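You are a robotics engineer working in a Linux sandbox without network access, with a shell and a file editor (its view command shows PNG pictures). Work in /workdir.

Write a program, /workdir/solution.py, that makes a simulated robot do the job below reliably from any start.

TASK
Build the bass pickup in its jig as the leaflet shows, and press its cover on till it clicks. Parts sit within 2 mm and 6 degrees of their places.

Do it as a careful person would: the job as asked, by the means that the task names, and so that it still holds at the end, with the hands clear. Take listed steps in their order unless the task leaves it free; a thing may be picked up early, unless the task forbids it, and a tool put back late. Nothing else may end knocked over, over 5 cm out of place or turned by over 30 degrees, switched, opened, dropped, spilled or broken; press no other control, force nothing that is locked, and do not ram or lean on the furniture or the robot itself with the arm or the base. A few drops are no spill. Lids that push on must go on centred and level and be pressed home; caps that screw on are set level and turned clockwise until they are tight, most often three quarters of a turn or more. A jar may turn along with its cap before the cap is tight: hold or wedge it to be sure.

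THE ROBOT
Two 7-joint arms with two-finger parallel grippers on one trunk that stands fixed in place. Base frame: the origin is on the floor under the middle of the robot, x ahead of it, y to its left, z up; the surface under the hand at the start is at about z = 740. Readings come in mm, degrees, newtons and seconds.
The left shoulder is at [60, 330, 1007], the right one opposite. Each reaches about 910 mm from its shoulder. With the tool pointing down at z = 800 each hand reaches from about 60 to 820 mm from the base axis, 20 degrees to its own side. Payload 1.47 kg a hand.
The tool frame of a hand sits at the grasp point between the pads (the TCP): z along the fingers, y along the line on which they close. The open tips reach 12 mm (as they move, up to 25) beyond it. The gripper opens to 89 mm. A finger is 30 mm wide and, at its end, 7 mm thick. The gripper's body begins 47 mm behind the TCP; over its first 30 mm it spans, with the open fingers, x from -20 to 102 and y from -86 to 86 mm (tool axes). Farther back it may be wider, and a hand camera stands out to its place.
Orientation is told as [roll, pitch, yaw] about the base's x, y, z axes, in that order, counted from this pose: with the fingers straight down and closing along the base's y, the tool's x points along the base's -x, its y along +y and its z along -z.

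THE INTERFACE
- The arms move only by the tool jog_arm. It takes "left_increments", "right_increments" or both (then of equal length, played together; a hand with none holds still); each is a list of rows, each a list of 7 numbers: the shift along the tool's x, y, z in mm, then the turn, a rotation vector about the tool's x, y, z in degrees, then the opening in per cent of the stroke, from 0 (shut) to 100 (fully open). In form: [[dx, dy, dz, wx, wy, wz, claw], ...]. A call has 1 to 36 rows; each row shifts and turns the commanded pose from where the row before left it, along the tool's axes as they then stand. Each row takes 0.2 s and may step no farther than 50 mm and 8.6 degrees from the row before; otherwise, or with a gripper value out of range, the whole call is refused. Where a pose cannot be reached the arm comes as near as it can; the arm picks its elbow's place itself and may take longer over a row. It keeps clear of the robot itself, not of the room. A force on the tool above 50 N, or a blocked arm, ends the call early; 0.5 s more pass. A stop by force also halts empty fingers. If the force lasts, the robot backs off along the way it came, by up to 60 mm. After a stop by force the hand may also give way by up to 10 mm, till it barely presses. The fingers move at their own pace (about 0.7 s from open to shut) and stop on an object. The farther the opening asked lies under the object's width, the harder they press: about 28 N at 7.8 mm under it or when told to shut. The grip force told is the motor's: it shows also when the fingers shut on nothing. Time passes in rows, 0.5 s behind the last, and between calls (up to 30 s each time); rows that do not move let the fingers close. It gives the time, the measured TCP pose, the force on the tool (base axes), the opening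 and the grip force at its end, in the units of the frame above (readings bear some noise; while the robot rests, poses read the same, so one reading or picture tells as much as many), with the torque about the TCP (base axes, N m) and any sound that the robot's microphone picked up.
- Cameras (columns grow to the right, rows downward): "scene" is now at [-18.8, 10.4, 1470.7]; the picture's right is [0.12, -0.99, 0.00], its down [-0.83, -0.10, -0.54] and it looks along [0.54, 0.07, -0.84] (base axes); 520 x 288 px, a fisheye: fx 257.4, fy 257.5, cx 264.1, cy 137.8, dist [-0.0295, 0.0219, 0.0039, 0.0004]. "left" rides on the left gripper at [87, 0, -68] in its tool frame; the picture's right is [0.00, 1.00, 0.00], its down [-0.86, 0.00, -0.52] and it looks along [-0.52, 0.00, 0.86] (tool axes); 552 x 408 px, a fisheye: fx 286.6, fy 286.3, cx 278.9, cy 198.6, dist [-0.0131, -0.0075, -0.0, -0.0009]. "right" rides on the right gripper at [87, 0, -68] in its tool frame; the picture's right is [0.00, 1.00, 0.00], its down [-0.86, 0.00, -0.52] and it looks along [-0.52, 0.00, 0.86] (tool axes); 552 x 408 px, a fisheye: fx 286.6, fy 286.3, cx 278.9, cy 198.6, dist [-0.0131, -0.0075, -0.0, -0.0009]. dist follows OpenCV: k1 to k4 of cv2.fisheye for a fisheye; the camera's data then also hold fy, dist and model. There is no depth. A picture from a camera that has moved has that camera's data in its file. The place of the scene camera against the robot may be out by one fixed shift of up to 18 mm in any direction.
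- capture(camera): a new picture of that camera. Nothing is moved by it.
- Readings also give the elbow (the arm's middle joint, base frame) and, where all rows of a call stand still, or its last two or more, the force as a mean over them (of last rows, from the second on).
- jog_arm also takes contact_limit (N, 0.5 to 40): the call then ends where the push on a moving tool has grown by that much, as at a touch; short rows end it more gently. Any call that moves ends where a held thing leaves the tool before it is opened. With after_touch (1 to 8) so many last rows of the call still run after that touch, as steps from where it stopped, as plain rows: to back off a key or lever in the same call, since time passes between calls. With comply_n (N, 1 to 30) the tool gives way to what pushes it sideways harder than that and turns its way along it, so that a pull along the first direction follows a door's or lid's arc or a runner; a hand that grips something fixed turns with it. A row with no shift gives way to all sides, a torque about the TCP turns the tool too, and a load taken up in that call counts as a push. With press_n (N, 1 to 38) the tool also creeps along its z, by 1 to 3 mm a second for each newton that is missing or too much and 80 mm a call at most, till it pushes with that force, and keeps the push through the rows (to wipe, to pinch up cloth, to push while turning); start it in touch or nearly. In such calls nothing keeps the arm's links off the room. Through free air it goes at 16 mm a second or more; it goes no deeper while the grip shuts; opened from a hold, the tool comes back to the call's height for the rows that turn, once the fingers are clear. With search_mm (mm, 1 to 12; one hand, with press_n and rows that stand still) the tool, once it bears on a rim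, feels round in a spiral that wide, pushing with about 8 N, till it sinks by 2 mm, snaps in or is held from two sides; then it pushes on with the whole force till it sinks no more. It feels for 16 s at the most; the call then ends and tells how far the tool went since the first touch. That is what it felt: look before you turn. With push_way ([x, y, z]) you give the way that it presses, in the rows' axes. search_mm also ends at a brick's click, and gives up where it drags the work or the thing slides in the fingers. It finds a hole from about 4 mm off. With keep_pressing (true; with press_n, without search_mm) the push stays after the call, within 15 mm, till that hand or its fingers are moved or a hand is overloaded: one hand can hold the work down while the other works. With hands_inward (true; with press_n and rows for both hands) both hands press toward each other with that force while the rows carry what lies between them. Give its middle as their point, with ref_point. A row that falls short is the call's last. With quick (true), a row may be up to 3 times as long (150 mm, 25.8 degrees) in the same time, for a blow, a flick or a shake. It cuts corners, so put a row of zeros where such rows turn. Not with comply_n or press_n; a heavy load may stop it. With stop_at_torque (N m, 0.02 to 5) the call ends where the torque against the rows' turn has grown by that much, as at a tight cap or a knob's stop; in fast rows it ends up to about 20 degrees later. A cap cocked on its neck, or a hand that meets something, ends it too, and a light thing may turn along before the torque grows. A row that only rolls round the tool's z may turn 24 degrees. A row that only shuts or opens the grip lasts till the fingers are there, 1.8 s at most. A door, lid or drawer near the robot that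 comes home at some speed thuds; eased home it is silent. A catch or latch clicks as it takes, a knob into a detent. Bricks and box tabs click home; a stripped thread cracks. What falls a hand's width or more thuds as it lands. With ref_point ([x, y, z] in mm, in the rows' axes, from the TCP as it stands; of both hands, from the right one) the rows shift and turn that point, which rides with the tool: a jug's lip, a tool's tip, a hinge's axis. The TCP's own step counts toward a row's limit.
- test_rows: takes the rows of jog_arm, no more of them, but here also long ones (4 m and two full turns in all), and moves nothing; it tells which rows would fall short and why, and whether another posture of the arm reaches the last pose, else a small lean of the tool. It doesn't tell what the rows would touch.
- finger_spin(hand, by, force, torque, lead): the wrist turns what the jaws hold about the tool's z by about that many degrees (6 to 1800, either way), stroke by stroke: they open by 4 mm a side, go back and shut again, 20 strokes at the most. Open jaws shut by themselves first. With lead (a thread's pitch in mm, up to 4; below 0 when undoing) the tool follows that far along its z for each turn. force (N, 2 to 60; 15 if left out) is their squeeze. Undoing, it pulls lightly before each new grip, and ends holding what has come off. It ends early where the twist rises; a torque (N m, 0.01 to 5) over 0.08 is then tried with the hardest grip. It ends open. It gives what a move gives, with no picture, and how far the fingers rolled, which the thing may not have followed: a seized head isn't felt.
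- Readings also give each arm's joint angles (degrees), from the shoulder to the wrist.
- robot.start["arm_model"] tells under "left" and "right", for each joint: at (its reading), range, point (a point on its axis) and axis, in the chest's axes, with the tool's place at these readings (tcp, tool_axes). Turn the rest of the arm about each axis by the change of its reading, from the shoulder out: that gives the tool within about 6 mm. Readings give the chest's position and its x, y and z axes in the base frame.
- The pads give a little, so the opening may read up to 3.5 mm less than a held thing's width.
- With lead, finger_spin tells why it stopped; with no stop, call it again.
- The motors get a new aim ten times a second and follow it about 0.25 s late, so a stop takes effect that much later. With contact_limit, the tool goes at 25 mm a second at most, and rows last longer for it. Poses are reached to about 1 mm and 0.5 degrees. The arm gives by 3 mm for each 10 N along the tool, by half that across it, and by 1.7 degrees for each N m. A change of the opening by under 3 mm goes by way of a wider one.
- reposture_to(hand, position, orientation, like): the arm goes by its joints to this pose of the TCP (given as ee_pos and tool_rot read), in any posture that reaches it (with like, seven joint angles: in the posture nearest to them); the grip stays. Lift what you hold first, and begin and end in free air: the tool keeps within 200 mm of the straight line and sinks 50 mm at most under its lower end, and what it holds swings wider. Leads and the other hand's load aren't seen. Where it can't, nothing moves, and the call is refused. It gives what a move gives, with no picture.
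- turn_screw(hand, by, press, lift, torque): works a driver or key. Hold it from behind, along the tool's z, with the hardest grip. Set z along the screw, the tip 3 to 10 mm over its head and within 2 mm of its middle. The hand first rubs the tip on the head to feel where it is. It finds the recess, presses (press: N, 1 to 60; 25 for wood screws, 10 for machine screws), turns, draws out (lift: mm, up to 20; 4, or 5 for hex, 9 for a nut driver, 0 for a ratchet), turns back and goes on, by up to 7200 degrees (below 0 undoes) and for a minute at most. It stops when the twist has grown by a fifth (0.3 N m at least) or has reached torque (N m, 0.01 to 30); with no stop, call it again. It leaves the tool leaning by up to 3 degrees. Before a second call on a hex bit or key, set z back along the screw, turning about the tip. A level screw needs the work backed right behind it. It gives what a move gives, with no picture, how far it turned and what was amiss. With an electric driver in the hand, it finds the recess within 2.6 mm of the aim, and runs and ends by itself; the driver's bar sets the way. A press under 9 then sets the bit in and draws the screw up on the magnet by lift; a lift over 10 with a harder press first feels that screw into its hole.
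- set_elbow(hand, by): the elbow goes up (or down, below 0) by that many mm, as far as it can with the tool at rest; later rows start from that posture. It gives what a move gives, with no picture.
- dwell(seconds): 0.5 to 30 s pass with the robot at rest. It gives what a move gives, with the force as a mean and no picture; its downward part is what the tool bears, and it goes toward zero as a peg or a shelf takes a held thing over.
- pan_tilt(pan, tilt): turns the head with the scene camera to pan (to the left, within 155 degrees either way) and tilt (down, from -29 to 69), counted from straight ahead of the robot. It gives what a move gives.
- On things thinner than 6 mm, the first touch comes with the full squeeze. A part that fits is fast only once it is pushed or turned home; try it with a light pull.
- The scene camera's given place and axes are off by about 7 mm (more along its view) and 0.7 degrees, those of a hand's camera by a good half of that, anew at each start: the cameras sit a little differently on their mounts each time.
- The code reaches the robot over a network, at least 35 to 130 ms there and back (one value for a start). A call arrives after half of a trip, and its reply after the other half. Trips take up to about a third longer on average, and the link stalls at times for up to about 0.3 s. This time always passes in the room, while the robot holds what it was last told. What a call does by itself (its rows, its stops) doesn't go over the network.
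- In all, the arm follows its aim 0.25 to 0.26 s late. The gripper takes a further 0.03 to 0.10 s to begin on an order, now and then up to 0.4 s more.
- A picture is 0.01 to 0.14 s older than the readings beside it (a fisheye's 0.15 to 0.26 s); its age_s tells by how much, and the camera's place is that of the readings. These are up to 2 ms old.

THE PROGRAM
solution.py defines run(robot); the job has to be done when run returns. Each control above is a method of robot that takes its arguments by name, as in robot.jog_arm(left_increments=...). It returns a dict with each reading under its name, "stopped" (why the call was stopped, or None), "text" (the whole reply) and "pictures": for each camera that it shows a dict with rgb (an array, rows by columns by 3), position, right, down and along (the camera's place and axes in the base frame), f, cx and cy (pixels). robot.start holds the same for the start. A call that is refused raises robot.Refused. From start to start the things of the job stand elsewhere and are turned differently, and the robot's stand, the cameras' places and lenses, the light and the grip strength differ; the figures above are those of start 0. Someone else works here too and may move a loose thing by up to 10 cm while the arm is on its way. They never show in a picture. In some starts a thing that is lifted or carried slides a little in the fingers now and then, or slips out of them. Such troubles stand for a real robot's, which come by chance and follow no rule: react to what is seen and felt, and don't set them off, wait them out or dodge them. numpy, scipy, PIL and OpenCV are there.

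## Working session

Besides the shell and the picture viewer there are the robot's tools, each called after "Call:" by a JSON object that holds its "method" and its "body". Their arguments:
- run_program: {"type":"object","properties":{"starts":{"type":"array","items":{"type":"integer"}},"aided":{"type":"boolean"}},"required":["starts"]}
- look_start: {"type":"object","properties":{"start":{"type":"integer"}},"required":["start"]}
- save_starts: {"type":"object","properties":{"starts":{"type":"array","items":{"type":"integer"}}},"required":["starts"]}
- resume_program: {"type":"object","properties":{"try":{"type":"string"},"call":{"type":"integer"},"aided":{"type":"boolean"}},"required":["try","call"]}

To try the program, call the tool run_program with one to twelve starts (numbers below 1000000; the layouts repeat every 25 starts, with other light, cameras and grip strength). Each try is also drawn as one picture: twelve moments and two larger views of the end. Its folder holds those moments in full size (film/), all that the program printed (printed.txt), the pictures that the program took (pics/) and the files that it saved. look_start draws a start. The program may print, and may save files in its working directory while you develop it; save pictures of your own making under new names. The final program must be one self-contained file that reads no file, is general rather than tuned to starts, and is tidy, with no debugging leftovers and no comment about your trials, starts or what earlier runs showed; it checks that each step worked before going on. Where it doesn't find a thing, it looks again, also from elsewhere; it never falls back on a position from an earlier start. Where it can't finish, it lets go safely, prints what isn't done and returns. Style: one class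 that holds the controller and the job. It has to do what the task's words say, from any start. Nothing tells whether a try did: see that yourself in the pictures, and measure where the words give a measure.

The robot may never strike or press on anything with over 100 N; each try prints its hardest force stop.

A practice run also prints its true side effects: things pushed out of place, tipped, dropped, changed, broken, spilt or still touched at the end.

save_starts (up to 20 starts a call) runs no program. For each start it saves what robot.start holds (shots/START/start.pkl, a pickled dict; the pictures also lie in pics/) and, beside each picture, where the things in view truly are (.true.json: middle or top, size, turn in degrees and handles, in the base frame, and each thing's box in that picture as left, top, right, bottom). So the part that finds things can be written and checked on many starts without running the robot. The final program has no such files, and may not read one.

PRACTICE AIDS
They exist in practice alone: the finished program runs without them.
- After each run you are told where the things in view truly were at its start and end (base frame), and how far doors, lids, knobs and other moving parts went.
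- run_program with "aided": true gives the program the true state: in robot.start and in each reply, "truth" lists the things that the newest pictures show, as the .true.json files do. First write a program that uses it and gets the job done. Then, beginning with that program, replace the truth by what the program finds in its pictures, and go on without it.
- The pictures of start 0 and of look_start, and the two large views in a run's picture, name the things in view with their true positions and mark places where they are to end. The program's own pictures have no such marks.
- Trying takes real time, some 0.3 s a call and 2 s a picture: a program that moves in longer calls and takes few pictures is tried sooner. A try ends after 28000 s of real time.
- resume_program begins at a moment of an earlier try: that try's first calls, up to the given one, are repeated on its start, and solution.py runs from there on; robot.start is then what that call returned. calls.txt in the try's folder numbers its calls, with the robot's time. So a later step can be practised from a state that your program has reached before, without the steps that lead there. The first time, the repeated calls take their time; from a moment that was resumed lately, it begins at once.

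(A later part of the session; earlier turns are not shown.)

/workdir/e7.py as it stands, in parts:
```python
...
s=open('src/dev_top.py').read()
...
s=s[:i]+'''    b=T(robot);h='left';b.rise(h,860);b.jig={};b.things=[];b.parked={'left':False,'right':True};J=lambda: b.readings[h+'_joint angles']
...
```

Call:
{"method": "run_program", "body": {"starts": [37,38,39,40,41,42,43,44,45,46,47,48]}}

```text
start 37: the program ran to its end; ended at 794 s after 213 calls; force stops 0; side effects: none; picture: runs/044_start37/film.png
truly, at the start (base frame, mm): pickup baseplate middle [482.0, 97.0, 750.0], turned 16.0 degrees; ferrite bar middle [485.0, -90.0, 757.0], turned -90.0 degrees; wound coil middle [628.0, 93.0, 746.0], turned -51.0 degrees; wound coil middle [738.0, 168.0, 746.0], turned 85.0 degrees; pole piece middle [537.0, 0.0, 752.0], turned 105.0 degrees; pole piece middle [539.0, -73.0, 752.0], turned -29.0 degrees; pole piece middle [728.0, -29.0, 752.0], turned 80.0 degrees; pole piece middle [694.0, -335.0, 752.0], turned -86.0 degrees; pole piece middle [668.0, 13.0, 752.0], turned 125.0 degrees; pole piece middle [528.0, -342.0, 752.0], turned 137.0 degrees; pole piece middle [505.0, -406.0, 752.0], turned -112.0 degrees; pole piece middle [710.0, -205.0, 752.0], turned -54.0 degrees; pickup cover middle [512.0, -215.0, 750.0], turned -56.0 degrees; magnet rest middle [485.0, -90.0, 747.0], turned -90.0 degrees; pole holder middle [635.0, -280.0, 747.0], turned -90.0 degrees
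truly, at the end (base frame, mm): pickup baseplate middle [482.0, 97.0, 750.0], turned 16.0 degrees; ferrite bar middle [485.0, -90.0, 757.0], turned -90.0 degrees; wound coil middle [628.0, 93.0, 746.0], turned -51.0 degrees; wound coil middle [738.0, 168.0, 746.0], turned 85.0 degrees; pole piece middle [537.0, 0.0, 752.0], turned 105.0 degrees; pole piece middle [539.0, -73.0, 752.0], turned -29.0 degrees; pole piece middle [728.0, -29.0, 752.0], turned 80.0 degrees; pole piece middle [694.0, -335.0, 752.0], turned -86.0 degrees; pole piece middle [668.0, 13.0, 752.0], turned 125.0 degrees; pole piece middle [528.0, -342.0, 752.0], turned 137.0 degrees; pole piece middle [505.0, -406.0, 752.0], turned -112.0 degrees; pole piece middle [710.0, -205.0, 752.0], turned -54.0 degrees; pickup cover middle [512.0, -215.0, 750.0], turned -56.0 degrees; pole holder middle [635.0, -280.0, 747.0], turned -90.0 degrees; magnet rest middle [485.0, -90.0, 747.0], turned -90.0 degrees

start 38: the program ran to its end; ended at 807 s after 219 calls; force stops 0; side effects: none; picture: runs/044_start38/film.png
truly, at the start (base frame, mm): pickup baseplate middle [499.0, 149.0, 750.0], turned 177.0 degrees; ferrite bar middle [567.0, -72.0, 757.0], turned -86.0 degrees; wound coil middle [591.0, 186.0, 746.0], turned 102.0 degrees; wound coil middle [735.0, 115.0, 746.0], turned -105.0 degrees; pole piece middle [669.0, 107.0, 752.0], turned 22.0 degrees; pole piece middle [651.0, 64.0, 752.0], turned -143.0 degrees; pole piece middle [558.0, -230.0, 752.0], turned -168.0 degrees; pole piece middle [747.0, -173.0, 752.0], turned 14.0 degrees; pole piece middle [520.0, -154.0, 752.0], turned 45.0 degrees; pole piece middle [577.0, 17.0, 752.0], turned 115.0 degrees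; pole piece middle [563.0, -144.0, 752.0], turned -7.0 degrees; pole piece middle [502.0, -94.0, 752.0], turned -165.0 degrees; pickup cover middle [577.0, -393.0, 750.0], turned -33.0 degrees; magnet rest middle [567.0, -72.0, 747.0], turned -86.0 degrees; pole holder middle [685.0, -230.0, 747.0], turned -90.0 degrees
truly, at the end (base frame, mm): pickup baseplate middle [499.0, 149.0, 750.0], turned 177.0 degrees; ferrite bar middle [567.0, -72.0, 757.0], turned -86.0 degrees; wound coil middle [591.0, 186.0, 746.0], turned 102.0 degrees; wound coil middle [735.0, 115.0, 746.0], turned -105.0 degrees; pole piece middle [669.0, 107.0, 752.0], turned 22.0 degrees; pole piece middle [651.0, 64.0, 752.0], turned -143.0 degrees; pole piece middle [558.0, -230.0, 752.0], turned -168.0 degrees; pole piece middle [747.0, -173.0, 752.0], turned 14.0 degrees; pole piece middle [520.0, -154.0, 752.0], turned 45.0 degrees; pole piece middle [577.0, 17.0, 752.0], turned 115.0 degrees; pole piece middle [563.0, -144.0, 752.0], turned -7.0 degrees; pole piece middle [502.0, -94.0, 752.0], turned -165.0 degrees; pickup cover middle [577.0, -393.0, 750.0], turned -33.0 degrees; pole holder middle [685.0, -230.0, 747.0], turned -90.0 degrees

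start 39: the program ran to its end; ended at 819 s after 223 calls; force stops 0; side effects: none; picture: runs/044_start39/film.png
truly, at the start (base frame, mm): pickup baseplate middle [569.0, 89.0, 750.0], turned -110.0 degrees; ferrite bar middle [505.0, -44.0, 757.0], turned -81.0 degrees; wound coil middle [572.0, 223.0, 746.0], turned -121.0 degrees; wound coil middle [742.0, 132.0, 746.0], turned -20.0 degrees; pole piece middle [604.0, -131.0, 752.0], turned -6.0 degrees; pole piece middle [491.0, 61.0, 752.0], turned 86.0 degrees; pole piece middle [772.0, -154.0, 752.0], turned 121.0 degrees; pole piece middle [537.0, -332.0, 752.0], turned -151.0 degrees; pole piece middle [623.0, -328.0, 752.0], turned -179.0 degrees; pole piece middle [590.0, -315.0, 752.0], turned 102.0 degrees; pole piece middle [790.0, -321.0, 752.0], turned 75.0 degrees; pole piece middle [785.0, -121.0, 752.0], turned -60.0 degrees; pickup cover middle [540.0, -175.0, 750.0], turned -65.0 degrees; magnet rest middle [505.0, -44.0, 747.0], turned -81.0 degrees; pole holder middle [685.0, -230.0, 747.0], turned -90.0 degrees
truly, at the end (base frame, mm): pickup baseplate middle [569.0, 89.0, 750.0], turned -110.0 degrees; ferrite bar middle [505.0, -44.0, 757.0], turned -81.0 degrees; wound coil middle [572.0, 223.0, 746.0], turned -121.0 degrees; wound coil middle [742.0, 132.0, 746.0], turned -20.0 degrees; pole piece middle [604.0, -131.0, 752.0], turned -6.0 degrees; pole piece middle [491.0, 61.0, 752.0], turned 86.0 degrees; pole piece middle [537.0, -332.0, 752.0], turned -151.0 degrees; pole piece middle [623.0, -328.0, 752.0], turned -179.0 degrees; pole piece middle [590.0, -315.0, 752.0], turned 102.0 degrees; pole piece middle [790.0, -321.0, 752.0], turned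 75.0 degrees; pickup cover middle [540.0, -175.0, 750.0], turned -65.0 degrees; pole holder middle [685.0, -230.0, 747.0], turned -90.0 degrees

start 40: the program ran to its end; ended at 799 s after 217 calls; force stops 0; side effects: none; picture: runs/044_start40/film.png
truly, at the start (base frame, mm): pickup baseplate middle [537.0, 343.0, 750.0], turned -135.0 degrees; ferrite bar middle [500.0, 80.0, 757.0], turned -71.0 degrees; wound coil middle [512.0, 220.0, 746.0], turned -75.0 degrees; wound coil middle [750.0, 388.0, 746.0], turned -20.0 degrees; pole piece middle [780.0, -37.0, 752.0], turned -125.0 degrees; pole piece middle [562.0, 31.0, 752.0], turned -176.0 degrees; pole piece middle [613.0, -31.0, 752.0], turned 168.0 degrees; pole piece middle [646.0, 262.0, 752.0], turned -166.0 degrees; pole piece middle [677.0, 207.0, 752.0], turned -60.0 degrees; pole piece middle [666.0, 299.0, 752.0], turned -134.0 degrees; pole piece middle [600.0, 5.0, 752.0], turned -67.0 degrees; pole piece middle [730.0, -200.0, 752.0], turned -108.0 degrees; pickup cover middle [558.0, -130.0, 750.0], turned 173.0 degrees; magnet rest middle [500.0, 80.0, 747.0], turned -71.0 degrees; pole holder middle [685.0, -80.0, 747.0], turned -90.0 degrees
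truly, at the end (base frame, mm): pickup baseplate middle [537.0, 343.0, 750.0], turned -135.0 degrees; ferrite bar middle [500.0, 80.0, 757.0], turned -71.0 degrees; wound coil middle [512.0, 220.0, 746.0], turned -75.0 degrees; wound coil middle [750.0, 388.0, 746.0], turned -20.0 degrees; pole piece middle [780.0, -37.0, 752.0], turned -125.0 degrees; pole piece middle [562.0, 31.0, 752.0], turned -176.0 degrees; pole piece middle [613.0, -31.0, 752.0], turned 168.0 degrees; pole piece middle [646.0, 262.0, 752.0], turned -166.0 degrees; pole piece middle [677.0, 207.0, 752.0], turned -60.0 degrees; pole piece middle [666.0, 299.0, 752.0], turned -134.0 degrees; pole piece middle [600.0, 5.0, 752.0], turned -67.0 degrees; pole piece middle [730.0, -200.0, 752.0], turned -108.0 degrees; pickup cover middle [558.0, -130.0, 750.0], turned 173.0 degrees; magnet rest middle [500.0, 80.0, 747.0], turned -71.0 degrees

start 41: the program ran to its end; ended at 778 s after 216 calls; force stops 0; side effects: none; picture: runs/044_start41/film.png
truly, at the start (base frame, mm): pickup baseplate middle [530.0, 55.0, 750.0], turned 100.0 degrees; ferrite bar middle [512.0, -107.0, 757.0], turned -108.0 degrees; wound coil middle [706.0, -111.0, 746.0], turned -96.0 degrees; wound coil middle [590.0, 162.0, 746.0], turned -138.0 degrees; pole piece middle [564.0, -326.0, 752.0], turned 37.0 degrees; pole piece middle [557.0, -385.0, 752.0], turned -89.0 degrees; pole piece middle [701.0, -343.0, 752.0], turned -35.0 degrees; pole piece middle [586.0, -463.0, 752.0], turned 60.0 degrees; pole piece middle [443.0, 21.0, 752.0], turned 108.0 degrees; pole piece middle [561.0, -214.0, 752.0], turned 140.0 degrees; pole piece middle [591.0, -10.0, 752.0], turned 40.0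 degrees; pole piece middle [454.0, -95.0, 752.0], turned 69.0 degrees; pickup cover middle [469.0, -263.0, 750.0], turned -88.0 degrees; magnet rest middle [512.0, -107.0, 747.0], turned -108.0 degrees; pole holder middle [635.0, -280.0, 747.0], turned -90.0 degrees
truly, at the end (base frame, mm): pickup baseplate middle [619.0, 55.0, 751.0], turned 121.0 degrees; ferrite bar middle [512.0, -107.0, 757.0], turned -108.0 degrees; wound coil middle [706.0, -111.0, 746.0], turned -96.0 degrees; wound coil middle [590.0, 162.0, 746.0], turned -138.0 degrees; pole piece middle [564.0, -326.0, 752.0], turned 37.0 degrees; pole piece middle [557.0, -385.0, 752.0], turned -89.0 degrees; pole piece middle [701.0, -343.0, 752.0], turned -35.0 degrees; pole piece middle [586.0, -463.0, 752.0], turned 60.0 degrees; pole piece middle [443.0, 21.0, 752.0], turned 108.0 degrees; pole piece middle [561.0, -214.0, 752.0], turned 140.0 degrees; pole piece middle [591.0, -10.0, 752.0], turned 40.0 degrees; pole piece middle [454.0, -95.0, 752.0], turned 69.0 degrees; pickup cover middle [469.0, -263.0, 750.0], turned -88.0 degrees; pole holder middle [635.0, -280.0, 747.0], turned -90.0 degrees; magnet rest middle [512.0, -107.0, 747.0], turned -108.0 degrees

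start 42: the program ran to its end; ended at 804 s after 214 calls; force stops 0; side effects: none; picture: runs/044_start42/film.png
truly, at the start (base frame, mm): pickup baseplate middle [516.0, 258.0, 751.0], turned -51.0 degrees; ferrite bar middle [443.0, 45.0, 757.0], turned -85.0 degrees; wound coil middle [553.0, 0.0, 746.0], turned -98.0 degrees; wound coil middle [667.0, 179.0, 746.0], turned 10.0 degrees; pole piece middle [704.0, -106.0, 752.0], turned -112.0 degrees; pole piece middle [719.0, -164.0, 752.0], turned -31.0 degrees; pole piece middle [707.0, -15.0, 752.0], turned -128.0 degrees; pole piece middle [531.0, -234.0, 752.0], turned -121.0 degrees; pole piece middle [554.0, 157.0, 752.0], turned -81.0 degrees; pole piece middle [498.0, 50.0, 752.0], turned 42.0 degrees; pole piece middle [701.0, 49.0, 752.0], turned 171.0 degrees; pole piece middle [483.0, -70.0, 752.0], turned 14.0 degrees; pickup cover middle [516.0, -151.0, 750.0], turned -110.0 degrees; pole holder middle [635.0, -130.0, 747.0], turned -90.0 degrees; magnet rest middle [443.0, 45.0, 747.0], turned -85.0 degrees
truly, at the end (base frame, mm): pickup baseplate middle [516.0, 258.0, 751.0], turned -51.0 degrees; ferrite bar middle [443.0, 45.0, 757.0], turned -85.0 degrees; wound coil middle [553.0, 0.0, 746.0], turned -98.0 degrees; wound coil middle [667.0, 179.0, 746.0], turned 10.0 degrees; pole piece middle [704.0, -106.0, 752.0], turned -112.0 degrees; pole piece middle [719.0, -164.0, 752.0], turned -31.0 degrees; pole piece middle [707.0, -15.0, 752.0], turned -128.0 degrees; pole piece middle [531.0, -234.0, 752.0], turned -121.0 degrees; pole piece middle [554.0, 157.0, 752.0], turned -81.0 degrees; pole piece middle [498.0, 50.0, 752.0], turned 42.0 degrees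; pole piece middle [483.0, -70.0, 752.0], turned 14.0 degrees; pickup cover middle [516.0, -151.0, 750.0], turned -110.0 degrees; tuning machine middle [705.0, -574.0, 758.0], turned -90.0 degrees

start 43: the program ran to its end; ended at 818 s after 230 calls; force stops 0; side effects: none; picture: runs/044_start43/film.png
truly, at the start (base frame, mm): pickup baseplate middle [570.0, 237.0, 750.0], turned -116.0 degrees; ferrite bar middle [531.0, 116.0, 757.0], turned -89.0 degrees; wound coil middle [596.0, 336.0, 746.0], turned 152.0 degrees; wound coil middle [696.0, 256.0, 746.0], turned -142.0 degrees; pole piece middle [768.0, 81.0, 752.0], turned 154.0 degrees; pole piece middle [517.0, 5.0, 752.0], turned -2.0 degrees; pole piece middle [596.0, 29.0, 752.0], turned -86.0 degrees; pole piece middle [829.0, -236.0, 752.0], turned -67.0 degrees; pole piece middle [739.0, 165.0, 752.0], turned 101.0 degrees; pole piece middle [746.0, -197.0, 752.0], turned 16.0 degrees; pole piece middle [599.0, -142.0, 752.0], turned 141.0 degrees; pole piece middle [689.0, 192.0, 752.0], turned 86.0 degrees; pickup cover middle [528.0, -74.0, 750.0], turned -167.0 degrees; magnet rest middle [531.0, 116.0, 747.0], turned -89.0 degrees; pole holder middle [685.0, -130.0, 747.0], turned -90.0 degrees
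truly, at the end (base frame, mm): pickup baseplate middle [570.0, 237.0, 750.0], turned -116.0 degrees; ferrite bar middle [531.0, 116.0, 757.0], turned -89.0 degrees; wound coil middle [596.0, 336.0, 746.0], turned 152.0 degrees; wound coil middle [696.0, 256.0, 746.0], turned -142.0 degrees; pole piece middle [768.0, 81.0, 752.0], turned 154.0 degrees; pole piece middle [517.0, 5.0, 752.0], turned -2.0 degrees; pole piece middle [596.0, 29.0, 752.0], turned -86.0 degrees; pole piece middle [829.0, -236.0, 752.0], turned -67.0 degrees; pole piece middle [739.0, 165.0, 752.0], turned 101.0 degrees; pole piece middle [746.0, -197.0, 752.0], turned 16.0 degrees; pole piece middle [599.0, -142.0, 752.0], turned 141.0 degrees; pole piece middle [689.0, 192.0, 752.0], turned 86.0 degrees; pickup cover middle [528.0, -74.0, 750.0], turned -167.0 degrees; magnet rest middle [531.0, 116.0, 747.0], turned -89.0 degrees

start 44: the program ran to its end; ended at 796 s after 217 calls; force stops 0; side effects: none; picture: runs/044_start44/film.png
truly, at the start (base frame, mm): pickup baseplate middle [462.0, 229.0, 750.0], turned -13.0 degrees; ferrite bar middle [480.0, -59.0, 757.0], turned -61.0 degrees; wound coil middle [696.0, 127.0, 746.0], turned 64.0 degrees; wound coil middle [597.0, 223.0, 746.0], turned -22.0 degrees; pole piece middle [485.0, -139.0, 752.0], turned -143.0 degrees; pole piece middle [490.0, -306.0, 752.0], turned 52.0 degrees; pole piece middle [599.0, 109.0, 752.0], turned 40.0 degrees; pole piece middle [705.0, 51.0, 752.0], turned -95.0 degrees; pole piece middle [459.0, 104.0, 752.0], turned 58.0 degrees; pole piece middle [516.0, 76.0, 752.0], turned 52.0 degrees; pole piece middle [503.0, -263.0, 752.0], turned 10.0 degrees;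 pole piece middle [549.0, -398.0, 752.0], turned -62.0 degrees; pickup cover middle [770.0, -371.0, 750.0], turned -137.0 degrees; pole holder middle [635.0, -230.0, 747.0], turned -90.0 degrees; magnet rest middle [480.0, -59.0, 747.0], turned -61.0 degrees; leaflet middle [876.0, 43.0, 873.0], turned -94.0 degrees
truly, at the end (base frame, mm): pickup baseplate middle [462.0, 229.0, 750.0], turned -13.0 degrees; ferrite bar middle [480.0, -59.0, 757.0], turned -61.0 degrees; wound coil middle [696.0, 127.0, 746.0], turned 64.0 degrees; wound coil middle [597.0, 223.0, 746.0], turned -22.0 degrees; pole piece middle [485.0, -139.0, 752.0], turned -143.0 degrees; pole piece middle [490.0, -306.0, 752.0], turned 52.0 degrees; pole piece middle [599.0, 109.0, 752.0], turned 40.0 degrees; pole piece middle [705.0, 51.0, 752.0], turned -95.0 degrees; pole piece middle [459.0, 104.0, 752.0], turned 58.0 degrees; pole piece middle [516.0, 76.0, 752.0], turned 52.0 degrees; pole piece middle [503.0, -263.0, 752.0], turned 10.0 degrees; pole piece middle [549.0, -398.0, 752.0], turned -62.0 degrees; pickup cover middle [770.0, -371.0, 750.0], turned -137.0 degrees; pole holder middle [635.0, -230.0, 747.0], turned -90.0 degrees

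start 45: the program ran to its end; ended at 795 s after 216 calls; force stops 0; side effects: none; picture: runs/044_start45/film.png
truly, at the start (base frame, mm): pickup baseplate middle [552.0, 340.0, 750.0], turned -41.0 degrees; ferrite bar middle [615.0, 121.0, 757.0], turned -85.0 degrees; wound coil middle [640.0, 341.0, 746.0], turned -101.0 degrees; wound coil middle [714.0, 302.0, 746.0], turned 82.0 degrees; pole piece middle [626.0, -220.0, 752.0], turned -28.0 degrees; pole piece middle [646.0, 254.0, 752.0], turned 61.0 degrees; pole piece middle [634.0, 50.0, 752.0], turned -96.0 degrees; pole piece middle [665.0, -123.0, 752.0], turned -177.0 degrees; pole piece middle [798.0, 116.0, 752.0], turned -144.0 degrees; pole piece middle [550.0, 4.0, 752.0], turned -90.0 degrees; pole piece middle [810.0, 38.0, 752.0], turned -120.0 degrees; pole piece middle [696.0, -190.0, 752.0], turned -3.0 degrees; pickup cover middle [600.0, -51.0, 750.0], turned 171.0 degrees; pole holder middle [735.0, -80.0, 747.0], turned -90.0 degrees; magnet rest middle [615.0, 121.0, 747.0], turned -85.0 degrees
truly, at the end (base frame, mm): pickup baseplate middle [552.0, 340.0, 750.0], turned -41.0 degrees; ferrite bar middle [615.0, 121.0, 757.0], turned -85.0 degrees; wound coil middle [640.0, 341.0, 746.0], turned -101.0 degrees; wound coil middle [714.0, 302.0, 746.0], turned 82.0 degrees; pole piece middle [626.0, -220.0, 752.0], turned -28.0 degrees; pole piece middle [646.0, 254.0, 752.0], turned 61.0 degrees; pole piece middle [634.0, 50.0, 752.0], turned -96.0 degrees; pole piece middle [665.0, -123.0, 752.0], turned -177.0 degrees; pole piece middle [798.0, 116.0, 752.0], turned -144.0 degrees; pole piece middle [550.0, 4.0, 752.0], turned -90.0 degrees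; pole piece middle [810.0, 38.0, 752.0], turned -120.0 degrees; pole piece middle [696.0, -190.0, 752.0], turned -3.0 degrees; pickup cover middle [600.0, -51.0, 750.0], turned 171.0 degrees

start 46: the program ran to its end; ended at 805 s after 216 calls; force stops 0; side effects: none; picture: runs/044_start46/film.png
truly, at the start (base frame, mm): pickup baseplate middle [618.0, 273.0, 750.0], turned -160.0 degrees; ferrite bar middle [498.0, -11.0, 757.0], turned -97.0 degrees; wound coil middle [623.0, 164.0, 746.0], turned 129.0 degrees; wound coil middle [754.0, 142.0, 746.0], turned 26.0 degrees; pole piece middle [578.0, -32.0, 752.0], turned -159.0 degrees; pole piece middle [503.0, -195.0, 752.0], turned 124.0 degrees; pole piece middle [777.0, -167.0, 752.0], turned 88.0 degrees; pole piece middle [627.0, -115.0, 752.0], turned 177.0 degrees; pole piece middle [561.0, -275.0, 752.0], turned -52.0 degrees; pole piece middle [780.0, 13.0, 752.0], turned -156.0 degrees; pole piece middle [755.0, -134.0, 752.0], turned -133.0 degrees; pickup cover middle [593.0, -198.0, 750.0], turned 87.0 degrees; magnet rest middle [498.0, -11.0, 747.0], turned -97.0 degrees; pole holder middle [685.0, -180.0, 747.0], turned -90.0 degrees
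truly, at the end (base frame, mm): pickup baseplate middle [618.0, 273.0, 750.0], turned -160.0 degrees; ferrite bar middle [498.0, -11.0, 757.0], turned -97.0 degrees; wound coil middle [623.0, 164.0, 746.0], turned 129.0 degrees; wound coil middle [754.0, 142.0, 746.0], turned 26.0 degrees; pole piece middle [578.0, -32.0, 752.0], turned -159.0 degrees; pole piece middle [503.0, -195.0, 752.0], turned 124.0 degrees; pole piece middle [627.0, -115.0, 752.0], turned 177.0 degrees; pole piece middle [561.0, -275.0, 752.0], turned -52.0 degrees; pole piece middle [780.0, 13.0, 752.0], turned -156.0 degrees; pickup cover middle [593.0, -198.0, 750.0], turned 87.0 degrees

start 47: the program ran to its end; ended at 795 s after 217 calls; force stops 0; side effects: none; picture: runs/044_start47/film.png
truly, at the start (base frame, mm): pickup baseplate middle [741.0, 119.0, 750.0], turned 144.0 degrees; ferrite bar middle [526.0, 2.0, 757.0], turned -106.0 degrees; wound coil middle [533.0, 160.0, 746.0], turned 3.0 degrees; wound coil middle [781.0, -88.0, 746.0], turned -91.0 degrees; pole piece middle [616.0, -223.0, 752.0], turned 22.0 degrees; pole piece middle [663.0, 100.0, 752.0], turned 104.0 degrees; pole piece middle [604.0, -382.0, 752.0], turned 171.0 degrees; pole piece middle [508.0, -78.0, 752.0], turned 4.0 degrees; pole piece middle [756.0, -261.0, 752.0], turned 29.0 degrees; pole piece middle [595.0, -118.0, 752.0], turned -176.0 degrees; pole piece middle [724.0, -349.0, 752.0], turned 162.0 degrees; pole piece middle [555.0, -101.0, 752.0], turned 91.0 degrees; pickup cover middle [530.0, -239.0, 750.0], turned -142.0 degrees; magnet rest middle [526.0, 2.0, 747.0], turned -106.0 degrees; pole holder middle [685.0, -230.0, 747.0], turned -90.0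 degrees
truly, at the end (base frame, mm): pickup baseplate middle [741.0, 119.0, 750.0], turned 144.0 degrees; ferrite bar middle [526.0, 2.0, 757.0], turned -106.0 degrees; wound coil middle [533.0, 160.0, 746.0], turned 3.0 degrees; wound coil middle [781.0, -88.0, 746.0], turned -91.0 degrees; pole piece middle [616.0, -223.0, 752.0], turned 22.0 degrees; pole piece middle [663.0, 100.0, 752.0], turned 104.0 degrees; pole piece middle [604.0, -382.0, 752.0], turned 171.0 degrees; pole piece middle [508.0, -78.0, 752.0], turned 4.0 degrees; pole piece middle [756.0, -261.0, 752.0], turned 29.0 degrees; pole piece middle [595.0, -118.0, 752.0], turned -176.0 degrees; pole piece middle [724.0, -349.0, 752.0], turned 162.0 degrees; pole piece middle [555.0, -101.0, 752.0], turned 91.0 degrees; pickup cover middle [530.0, -239.0, 750.0], turned -142.0 degrees; pole holder middle [685.0, -230.0, 747.0], turned -90.0 degrees

start 48: the program ran to its end; ended at 788 s after 216 calls; force stops 0; side effects: none; picture: runs/044_start48/film.png
truly, at the start (base frame, mm): pickup baseplate middle [434.0, 205.0, 750.0], turned 142.0 degrees; ferrite bar middle [408.0, 75.0, 757.0], turned -110.0 degrees; wound coil middle [554.0, 169.0, 746.0], turned -135.0 degrees; wound coil middle [539.0, 297.0, 746.0], turned 25.0 degrees; pole piece middle [655.0, 134.0, 752.0], turned 121.0 degrees; pole piece middle [514.0, 109.0, 752.0], turned 138.0 degrees; pole piece middle [621.0, 162.0, 752.0], turned 11.0 degrees; pole piece middle [437.0, -109.0, 752.0], turned 117.0 degrees; pole piece middle [644.0, 51.0, 752.0], turned 42.0 degrees; pole piece middle [506.0, -179.0, 752.0], turned 10.0 degrees; pole piece middle [660.0, -200.0, 752.0], turned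 -21.0 degrees; pole piece middle [442.0, -28.0, 752.0], turned 54.0 degrees; pickup cover middle [527.0, -334.0, 750.0], turned -1.0 degrees; pole holder middle [585.0, -180.0, 747.0], turned -90.0 degrees; leaflet middle [832.0, 100.0, 873.0], turned -73.0 degrees; magnet rest middle [408.0, 75.0, 747.0], turned -110.0 degrees
truly, at the end (base frame, mm): pickup baseplate middle [434.0, 205.0, 750.0], turned 142.0 degrees; ferrite bar middle [408.0, 75.0, 757.0], turned -110.0 degrees; wound coil middle [554.0, 169.0, 746.0], turned -135.0 degrees; wound coil middle [539.0, 297.0, 746.0], turned 25.0 degrees; pole piece middle [655.0, 134.0, 752.0], turned 121.0 degrees; pole piece middle [514.0, 109.0, 752.0], turned 138.0 degrees; pole piece middle [621.0, 162.0, 752.0], turned 11.0 degrees; pole piece middle [437.0, -109.0, 752.0], turned 117.0 degrees; pole piece middle [644.0, 51.0, 752.0], turned 42.0 degrees; pole piece middle [506.0, -179.0, 752.0], turned 10.0 degrees; pole piece middle [660.0, -200.0, 752.0], turned -21.0 degrees; pole piece middle [442.0, -28.0, 752.0], turned 54.0 degrees; pickup cover middle [527.0, -334.0, 750.0], turned -1.0 degrees; pole holder middle [585.0, -180.0, 747.0], turned -90.0 degrees; tuning machine middle [655.0, -624.0, 758.0], turned -90.0 degrees; magnet rest middle [408.0, 75.0, 747.0], turned -110.0 degrees
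```

```bash
cd /workdir; cat runs/044_*/log.txt > /tmp/all.txt; grep -c TRIAL /tmp/all.txt; grep -c FAIL /tmp/all.txt; grep -c REFUSED /tmp/all.txt; grep -c STUCK /tmp/all.txt; grep -B4 -A3 FAIL /tmp/all.txt | cut -c1-170 | head -120
```

```text
514
68
1
0
    repose [-15. -28.  -0. 138.   0.  70. -16.] want [-16. -27.   0. 137.   0.  70. -16.]
TRIAL left 63
  lean 63 turn -10 [469. 127. 875.] J [ 135.  -39. -116.  165.   -3.  -58.  -40.] ok
  lean 63 turn -27 [464.  79. 875.] J [ 123.  -47. -113.  158.  -27.  -33.  -43.] ok
  lean 0 turn 65 [690. 175. 875.] J [ 175.  -78.  -90.   61.   84.  -92. -103.] FAIL left hand out of reach, approached as far as the arm can
    repose [-15. -28.  -0. 138.  -0.  70. -16.] want [-16. -27.   0. 137.   0.  70. -16.]
TRIAL left 22
  lean 22 turn 5 [644. 251. 875.] J [ -2.  17.  10. 120. -12.  22.  15.] ok
--
TRIAL left 50
  lean 50 turn 18 [ 524. -337.  875.] J [ 36.  59.  34.  68. -91.  32.  78.] ok
  lean 50 turn -21 [536. -57. 875.] J [ -15.   41.   47.  106. -137.   -7.   93.] ok
  lean 15 turn -3 [513. 105. 875.] J [  52.   32.  -40.   95. -150.  -48.  152.] ok
  lean 15 turn -59 [639. -23. 875.] J [  30.   70.  -28.   25. -142.  -79.  130.] FAIL left hand out of reach, approached as far as the arm can
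    repose [-16. -28.  -0. 138.   0.  70. -16.] want [-16. -27.   0. 137.   0.  70. -16.]
TRIAL left 40
  lean 40 turn 35 [660. -63. 875.] J [ 21.  40.  22.  88. -69.  40.  88.] ok
--
TRIAL left 63
  lean 63 turn 38 [612. 323. 875.] J [-94. -63. 102. 140.  -8.  -9.  84.] ok
  lean 63 turn -34 [481. 105. 875.] J [-123.  -54.  119.  137.  -56.  -95.   34.] ok
  lean 0 turn -113 [581. 196. 875.] J [-141.  -66.  112.   58. -122.  -86.   38.] ok
  lean 0 turn 49 [555.  -5. 875.] J [-144.  -77.  106.   25. -110.  -96.  153.] FAIL left hand out of reach, approached as far as the arm can
    repose [-16. -28.  -0. 138.  -0.  70. -16.] want [-16. -27.   0. 137.   0.  70. -16.]
TRIAL right 22
  lean 22 turn 23 [569.  -3. 875.] J [ 11.  22.  21. 114.   5.  26. -31.] ok
--
TRIAL right 63
  lean 63 turn 12 [673.  72. 875.] J [-10.  64.  62. 104.  24. -30. -74.] ok
  lean 63 turn 18 [506.  14. 875.] J [-36.  63.  76. 143.  15. -40. -75.] ok
  lean 30 turn -63 [ 527. -297.  875.] J [-24.  46.  64. 108. 105. -77. -49.] ok
  lean 15 turn 11 [632.  47. 875.] J [  20.   75.   77.   27.  103.  -80. -161.] FAIL right hand out of reach, approached as far as the arm can
    repose [-17. -28.   1. 138.   0.  70. -16.] want [-16. -27.   0. 137.   0.  70. -16.]
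TRIAL left 22
  lean 22 turn -29 [495.  11. 875.] J [ 15.  11.  19. 128.  20.  24. -48.] ok
--
TRIAL left 63
  lean 63 turn -11 [512. -69. 875.] J [ 164.  -50. -119.  136.    7.  -42.  -51.] ok
  lean 63 turn -24 [507.   5. 875.] J [ 140.  -53. -112.  146.  -10.  -32.  -52.] ok
  lean 15 turn -65 [604.  22. 875.] J [ 166.  -44. -128.   91.  -24.   55.  -55.] ok
  lean 30 turn 52 [689. -62. 875.] J [ 175.  -80.  -91.   75. -108.   86.   78.] FAIL left hand out of reach, approached as far as the arm can
    repose [-16. -28.   0. 138.  -0.  70. -16.] want [-16. -27.   0. 137.   0.  70. -16.]
TRIAL left 22
  lean 22 turn -91 [469.  42. 875.] J [  23.   15.    4.  115.   25.   57. -115.] ok
--
TRIAL right 40
  lean 40 turn 65 [ 586. -172.  875.] J [  11.   19.   -7.  116.   56.   53. -116.] ok
  lean 40 turn -34 [475. -38. 875.] J [  95.   30.  -49.  113.  156.  -23. -106.] ok
  lean 15 turn -80 [ 584. -181.  875.] J [ 21.  52.   5.  56. 160. -73. -85.] ok
  lean 0 turn 27 [658.  29. 875.] J [  21.   69.   23.   25.  151.  -81. -127.] FAIL right hand out of reach, approached as far as the arm can
    repose [-16. -28.   0. 138.   0.  70. -16.] want [-16. -27.   0. 137.   0.  70. -16.]
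TRIAL right 63
  lean 63 turn 3 [773.  25. 875.] J [ 24.  54.  -1.  86. -16. -24.  12.] ok
--
    repose [-15. -28.  -0. 138.  -0.  70. -16.] want [-16. -27.   0. 137.   0.  70. -16.]
TRIAL right 50
  lean 50 turn -82 [ 607. -293.  875.] J [-14.  37.  45. 101. -72.  88. 136.] ok
  lean 50 turn 45 [471. -12. 875.] J [ -30.   45.   56.  108. -154.  -27.   86.] ok
  lean 30 turn 25 [662. 104. 875.] J [  27.   66.    0.   32. -155.  -56.  132.] FAIL right hand out of reach, approached as far as the arm can
    repose [-16. -28.   0. 138.  -0.  70. -16.] want [-16. -27.   0. 137.   0.  70. -16.]
TRIAL right 40
  lean 40 turn 98 [ 617. -313.  875.] J [  -5.   34.  -10.   90.   42.   80. -131.] ok
--
    repose [-15. -28.  -0. 138.  -0.  70. -16.] want [-16. -27.   0. 137.   0.  70. -16.]
TRIAL right 40
  lean 40 turn 0 [ 540. -303.  875.] J [ 31.   1. -29. 156.  -3. -16.   3.] ok
  lean 40 turn -53 [451. -75. 875.] J [ 60.  24.  -3. 116. 123. -47. -59.] ok
  lean 15 turn -2 [492. 215. 875.] J [  45.   70.   37.   24.  138.  -72. -155.] FAIL right hand out of reach, approached as far as the arm can
    repose [-17. -28.   1. 138.   0.  70. -16.] want [-16. -27.   0. 137.   0.  70. -16.]
TRIAL left 50
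  lean 50 turn -88 [598. 216. 875.] J [   6.   32.  -14.   98.   55.   80. -133.] ok
--
TRIAL left 63
  lean 63 turn -15 [ 692. -179.  875.] J [ 11.  63.  38.  81. -12. -14. -28.] ok
  lean 63 turn 37 [517. -15. 875.] J [ 48.  40.  15. 116.  73. -62. -30.] ok
  lean 0 turn 11 [581. 132. 875.] J [   8.   65.   46.   41.  139.  -84. -152.] ok
  lean 15 turn 112 [600.  -9. 875.] J [  15.   74.   71.   30.  109.  -92. -116.] FAIL left hand out of reach, approached as far as the arm can
    repose [-16. -28.   0. 138.   0.  70. -16.] want [-16. -27.   0. 137.   0.  70. -16.]
TRIAL left 22
  lean 22 turn -110 [491. 337. 875.] J [   7.    8.  -17.  123.   24.   63. -134.] ok
--
    repose [-15. -28.  -1. 138.  -0.  70. -16.] want [-16. -27.   0. 137.   0.  70. -16.]
TRIAL right 50
  lean 50 turn 16 [ 546. -311.  875.] J [ 99. -44. -91. 154.  37. -34. -73.] ok
  lean 50 turn -26 [552. -12. 875.] J [ 175.  -64. -105.  114.   59.  -79.  -69.] ok
  lean 0 turn -64 [ 650. -248.  875.] J [175. -77. -93.  52.  89. -94. -93.] FAIL right hand out of reach, approached as far as the arm can
    repose [-15. -28.  -0. 138.  -0.  70. -16.] want [-16. -27.   0. 137.   0.  70. -16.]
TRIAL left 63
  lean 63 turn 0 [611. 213. 875.] J [ 53.  37. -49. 143. -17. -57.  33.] ok
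  lean 63 turn -9 [557. -10. 875.] J [ 60.  39. -39. 132. -30. -57.  32.] ok
  lean 15 turn -62 [505.  -7. 875.] J [  50.   57.  -46.   62. -126.  -76.   86.] ok
  lean 0 turn 23 [594. -36. 875.] J [  42.   73.  -58.   24. -120.  -86.  141.] FAIL left hand out of reach, approached as far as the arm can
    repose [-16. -28.  -0. 138.  -0.  70. -16.] want [-16. -27.   0. 137.   0.  70. -16.]
TRIAL right 40
  lean 40 turn -11 [ 797. -340.  875.] J [  6.  39.  -9.  95. -19.   8.  31.] ok
--
TRIAL right 63
  lean 63 turn 7 [732. 138. 875.] J [ 22.  60.  12.  77. -24. -18.   8.] ok
  lean 63 turn -31 [486. -24. 875.] J [ 83.  31. -23. 138.  64. -46.  -7.] ok
  lean 30 turn -90 [541. -62. 875.] J [ 42.  66.   1.  37. 150. -85. -71.] ok
  lean 15 turn 6 [699.  94. 875.] J [ 39.  70.  13.  25. 142. -80. -98.] FAIL right hand out of reach, approached as far as the arm can
    repose [-16. -28.   0. 138.   0.  70. -16.] want [-16. -27.   0. 137.   0.  70. -16.]
TRIAL right 50
  lean 50 turn -68 [489. 189. 875.] J [-77. -60. 121.  86.  -2.  46.  86.] ok
  lean 50 turn 64 [570. -13. 875.] J [-151.  -63.  144.   63.  -96.  -83.   62.] ok
  lean 15 turn 77 [456. 236. 875.] J [-150.  -77.  140.   23. -100.  -87.   85.] FAIL right hand out of reach, approached as far as the arm can
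    repose [-16. -28.   0. 138.  -0.  70. -16.] want [-16. -27.   0. 137.   0.  70. -16.]
TRIAL right 63
  lean 63 turn 39 [489. 326. 875.] J [  38.   52.   18.   75.   76.   32. -113.] ok
--
    repose [-16. -28.  -0. 138.  -0.  70. -16.] want [-16. -27.   0. 137.   0.  70. -16.]
TRIAL right 40
  lean 40 turn -26 [488.  27. 875.] J [-74. -24. 114. 136. -22.  -1.  57.] ok
  lean 40 turn 44 [479.   3. 875.] J [-141.  -33.  152.  106. -107.  -53.   63.] ok
  lean 15 turn -124 [ 522. -122.  875.] J [-92. -90.  72. 104. -92. -80. 176.] FAIL right hand out of reach, approached as far as the arm can
    repose [-16. -28.   0. 138.   0.  70. -15.] want [-16. -27.   0. 137.   0.  70. -16.]
TRIAL left 63
  lean 63 turn 0 [512.  -9. 875.] J [ 41.  27.  -4. 144.   1. -54.   2.] ok
  lean 63 turn -13 [591.  55. 875.] J [ 23.  31.  -8. 133. -31. -51.  13.] ok
  lean 15 turn -39 [544.  83. 875.] J [  35.   41.  -25.   77. -147.  -59.  116.] ok
```

```bash
cd /workdir; grep -B5 -A22 REFUSED /tmp/all.txt | cut -c1-190; cat > pa.py <<'E'
import re,numpy as np,collections
T=[]
for l in open('/tmp/all.txt'):
    if l.startswith('TRIAL'): T.append([])
    m=re.match(r'\s+lean (\d+) turn (-?\d+) \[(.*?)\] J \[(.*?)\] (\w+)',l)
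    if m: T[-1].append((int(m[1]),int(m[2]),np.array(m[3].split(),float),np.array(m[4].split(),float),m[5]=='ok'))
c=collections.Counter()
for t in T:
    f=next((i for i,s in enumerate(t) if not s[4]),None);c[t[0][0],f]+=1
for k in sorted(c,key=str): print(k,c[k])
# predictor
for name,bad in (('j6<0',lambda j:j[5]<0),('j6<10',lambda j:j[5]<10),('j6<-10',lambda j:j[5]<-10),('|j5|>80',lambda j:abs(j[4])>80),('|j3|>80',lambda j:abs(j[2])>80),('any',lambda j:j[5]<5 or abs(j[4])>80 or abs(j[2])>80)):
    c=collections.Counter()
    for t in T:
        for a,b in zip(t,t[1:]): c[bad(a[3]),b[4]]+=1
    print(name,dict(c))
for t in T:
    for i,(a,b) in enumerate(zip(t,t[1:])):
        j=a[3]
        if not b[4] and (i==0 or not(j[5]<5 or abs(j[4])>80 or abs(j[2])>80)): print(i,a[:4],b[:4])
    if not t[0][4]: print('first',t[0])
E
python3 pa.py
```

```text
    repose [-16. -28.  -0. 138.   0.  70. -16.] want [-16. -27.   0. 137.   0.  70. -16.]
TRIAL left 50
  lean 50 turn 37 [553. 336. 875.] J [-87. -43.  94. 149. -20.  -4.  79.] ok
  lean 50 turn -35 [512.  -8. 875.] J [-119.  -48.  123.  114.  -73.  -71.   53.] ok
  lean 15 turn -3 [ 538. -112.  875.] J [-124.  -73.  108.   37. -106.  -77.  152.] FAIL left hand out of reach, approached as far as the arm can
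    REFUSED it found no way there; nothing moved now [-124.  -73.  108.   37. -106.  -77.  152.] want [-16. -27.   0. 137.   0.  70. -16.] at [ 380.  420. 1000.]
    repose [-124.  -48.  110.   58. -108.  -76.  152.] want [-124.  -48.  108.   58. -106.  -77.  152.]
    repose [-122.  -27.  104.   79. -103.  -79.  151.] want [-124.  -24.  108.   79. -106.  -77.  152.]
    repose [-125.    0.  110.  100. -106.  -77.  152.] want [-124.    0.  108.  100. -106.  -77.  152.]
    repose [-114.   -2.   97.  100.  -90.  -58.  128.] want [-108.    0.   93.  100.  -91.  -56.  128.]
    repose [-110.    0.   95.  100.  -76.  -35.  104.] want [-93.   0.  78. 100. -76. -35. 104.]
    repose [-109.    1.   94.  100.  -59.  -13.   77.] want [-78.   0.  62. 100. -61. -14.  80.]
    repose [-105.    0.   89.  100.  -46.    7.   56.] want [-62.   0.  46. 100. -46.   7.  56.]
    repose [-104.    0.   88.  100.  -30.   28.   32.] want [-47.   0.  31. 100. -30.  28.  32.]
    repose [-70.   0.  54. 100. -15.  49.   8.] want [-31.   0.  16. 100. -15.  49.   8.]
    repose [-69.  -0.  53. 100.   0.  70. -16.] want [-16.   0.   0. 100.   0.  70. -16.]
    repose [-15. -28.  -0. 138.  -0.  70. -16.] want [-16. -27.   0. 137.   0.  70. -16.]
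TRIAL right 50
  lean 50 turn -119 [ 459. -181.  875.] J [-87. -53. 111. 106.   6.  82. 118.] ok
  lean 50 turn -129 [492.  11. 875.] J [-106.  -70.  123.   50.   12.  108.  122.] ok
  lean 0 turn 46 [ 515. -165.  875.] J [-115.  -13.  133.  121.   12.   51.  -56.] ok
  lean 15 turn 54 [667. -59. 875.] J [-138.  -41.  150.   82.   37.   59.  -78.] ok
    repose [-16. -28.   0. 138.   0.  70. -16.] want [-16. -27.   0. 137.   0.  70. -16.]
TRIAL right 40
  lean 40 turn -20 [ 738. -231.  875.] J [ 12.  31.  -6. 104. -54.  13.  70.] ok
  lean 40 turn -80 [480.  38. 875.] J [ 54.  26.   1. 104. -46.  63. 121.] ok
  lean 0 turn 13 [587. 124. 875.] J [ 29.  56.  25.  50. -22.  77.  -5.] ok
  lean 30 turn 15 [680. -20. 875.] J [ -2.  38.  31.  99. -19.  21.  -7.] ok
(22, None) 92
(30, None) 116
(40, 2) 9
(40, 3) 3
(40, None) 86
(50, 1) 1
(50, 2) 14
(50, 3) 6
(50, None) 75
(63, 1) 2
(63, 2) 10
(63, 3) 23
(63, None) 77
j6<0 {(np.False_, True): 1262, (np.True_, True): 173, (np.True_, False): 65, (np.False_, False): 3}
j6<10 {(np.False_, True): 1208, (np.True_, True): 227, (np.True_, False): 65, (np.False_, False): 3}
j6<-10 {(np.False_, True): 1299, (np.True_, True): 136, (np.True_, False): 64, (np.False_, False): 4}
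|j5|>80 {(np.False_, True): 1252, (np.True_, True): 183, (np.False_, False): 20, (np.True_, False): 48}
|j3|>80 {(np.False_, True): 1214, (np.True_, True): 221, (np.True_, False): 30, (np.False_, False): 38}
any {(np.False_, True): 945, (np.True_, True): 490, (np.True_, False): 68}
0 (63, -17, array([464., -71., 875.]), array([ 156.,  -53., -112.,  143.,    3.,  -40.,  -56.])) (63, 37, array([487.,  97., 875.]), array([ 175.,  -59., -114.,  137.,   47.,  -95.,  -43.]))
0 (63, -17, array([552., 236., 875.]), array([ 110.,  -57., -105.,  156.,    6.,  -46.,  -65.])) (63, 39, array([ 554., -101.,  875.]), array([175., -85., -97., 114.,  30., -95., -78.]))
0 (50, -120, array([ 454., -110.,  875.]), array([-84., -56., 113.,  99.,   8.,  85., 117.])) (50, 92, array([507.,   3., 875.]), array([-160.,  -78.,  166.,   26., -119.,  -96.,   67.]))
```

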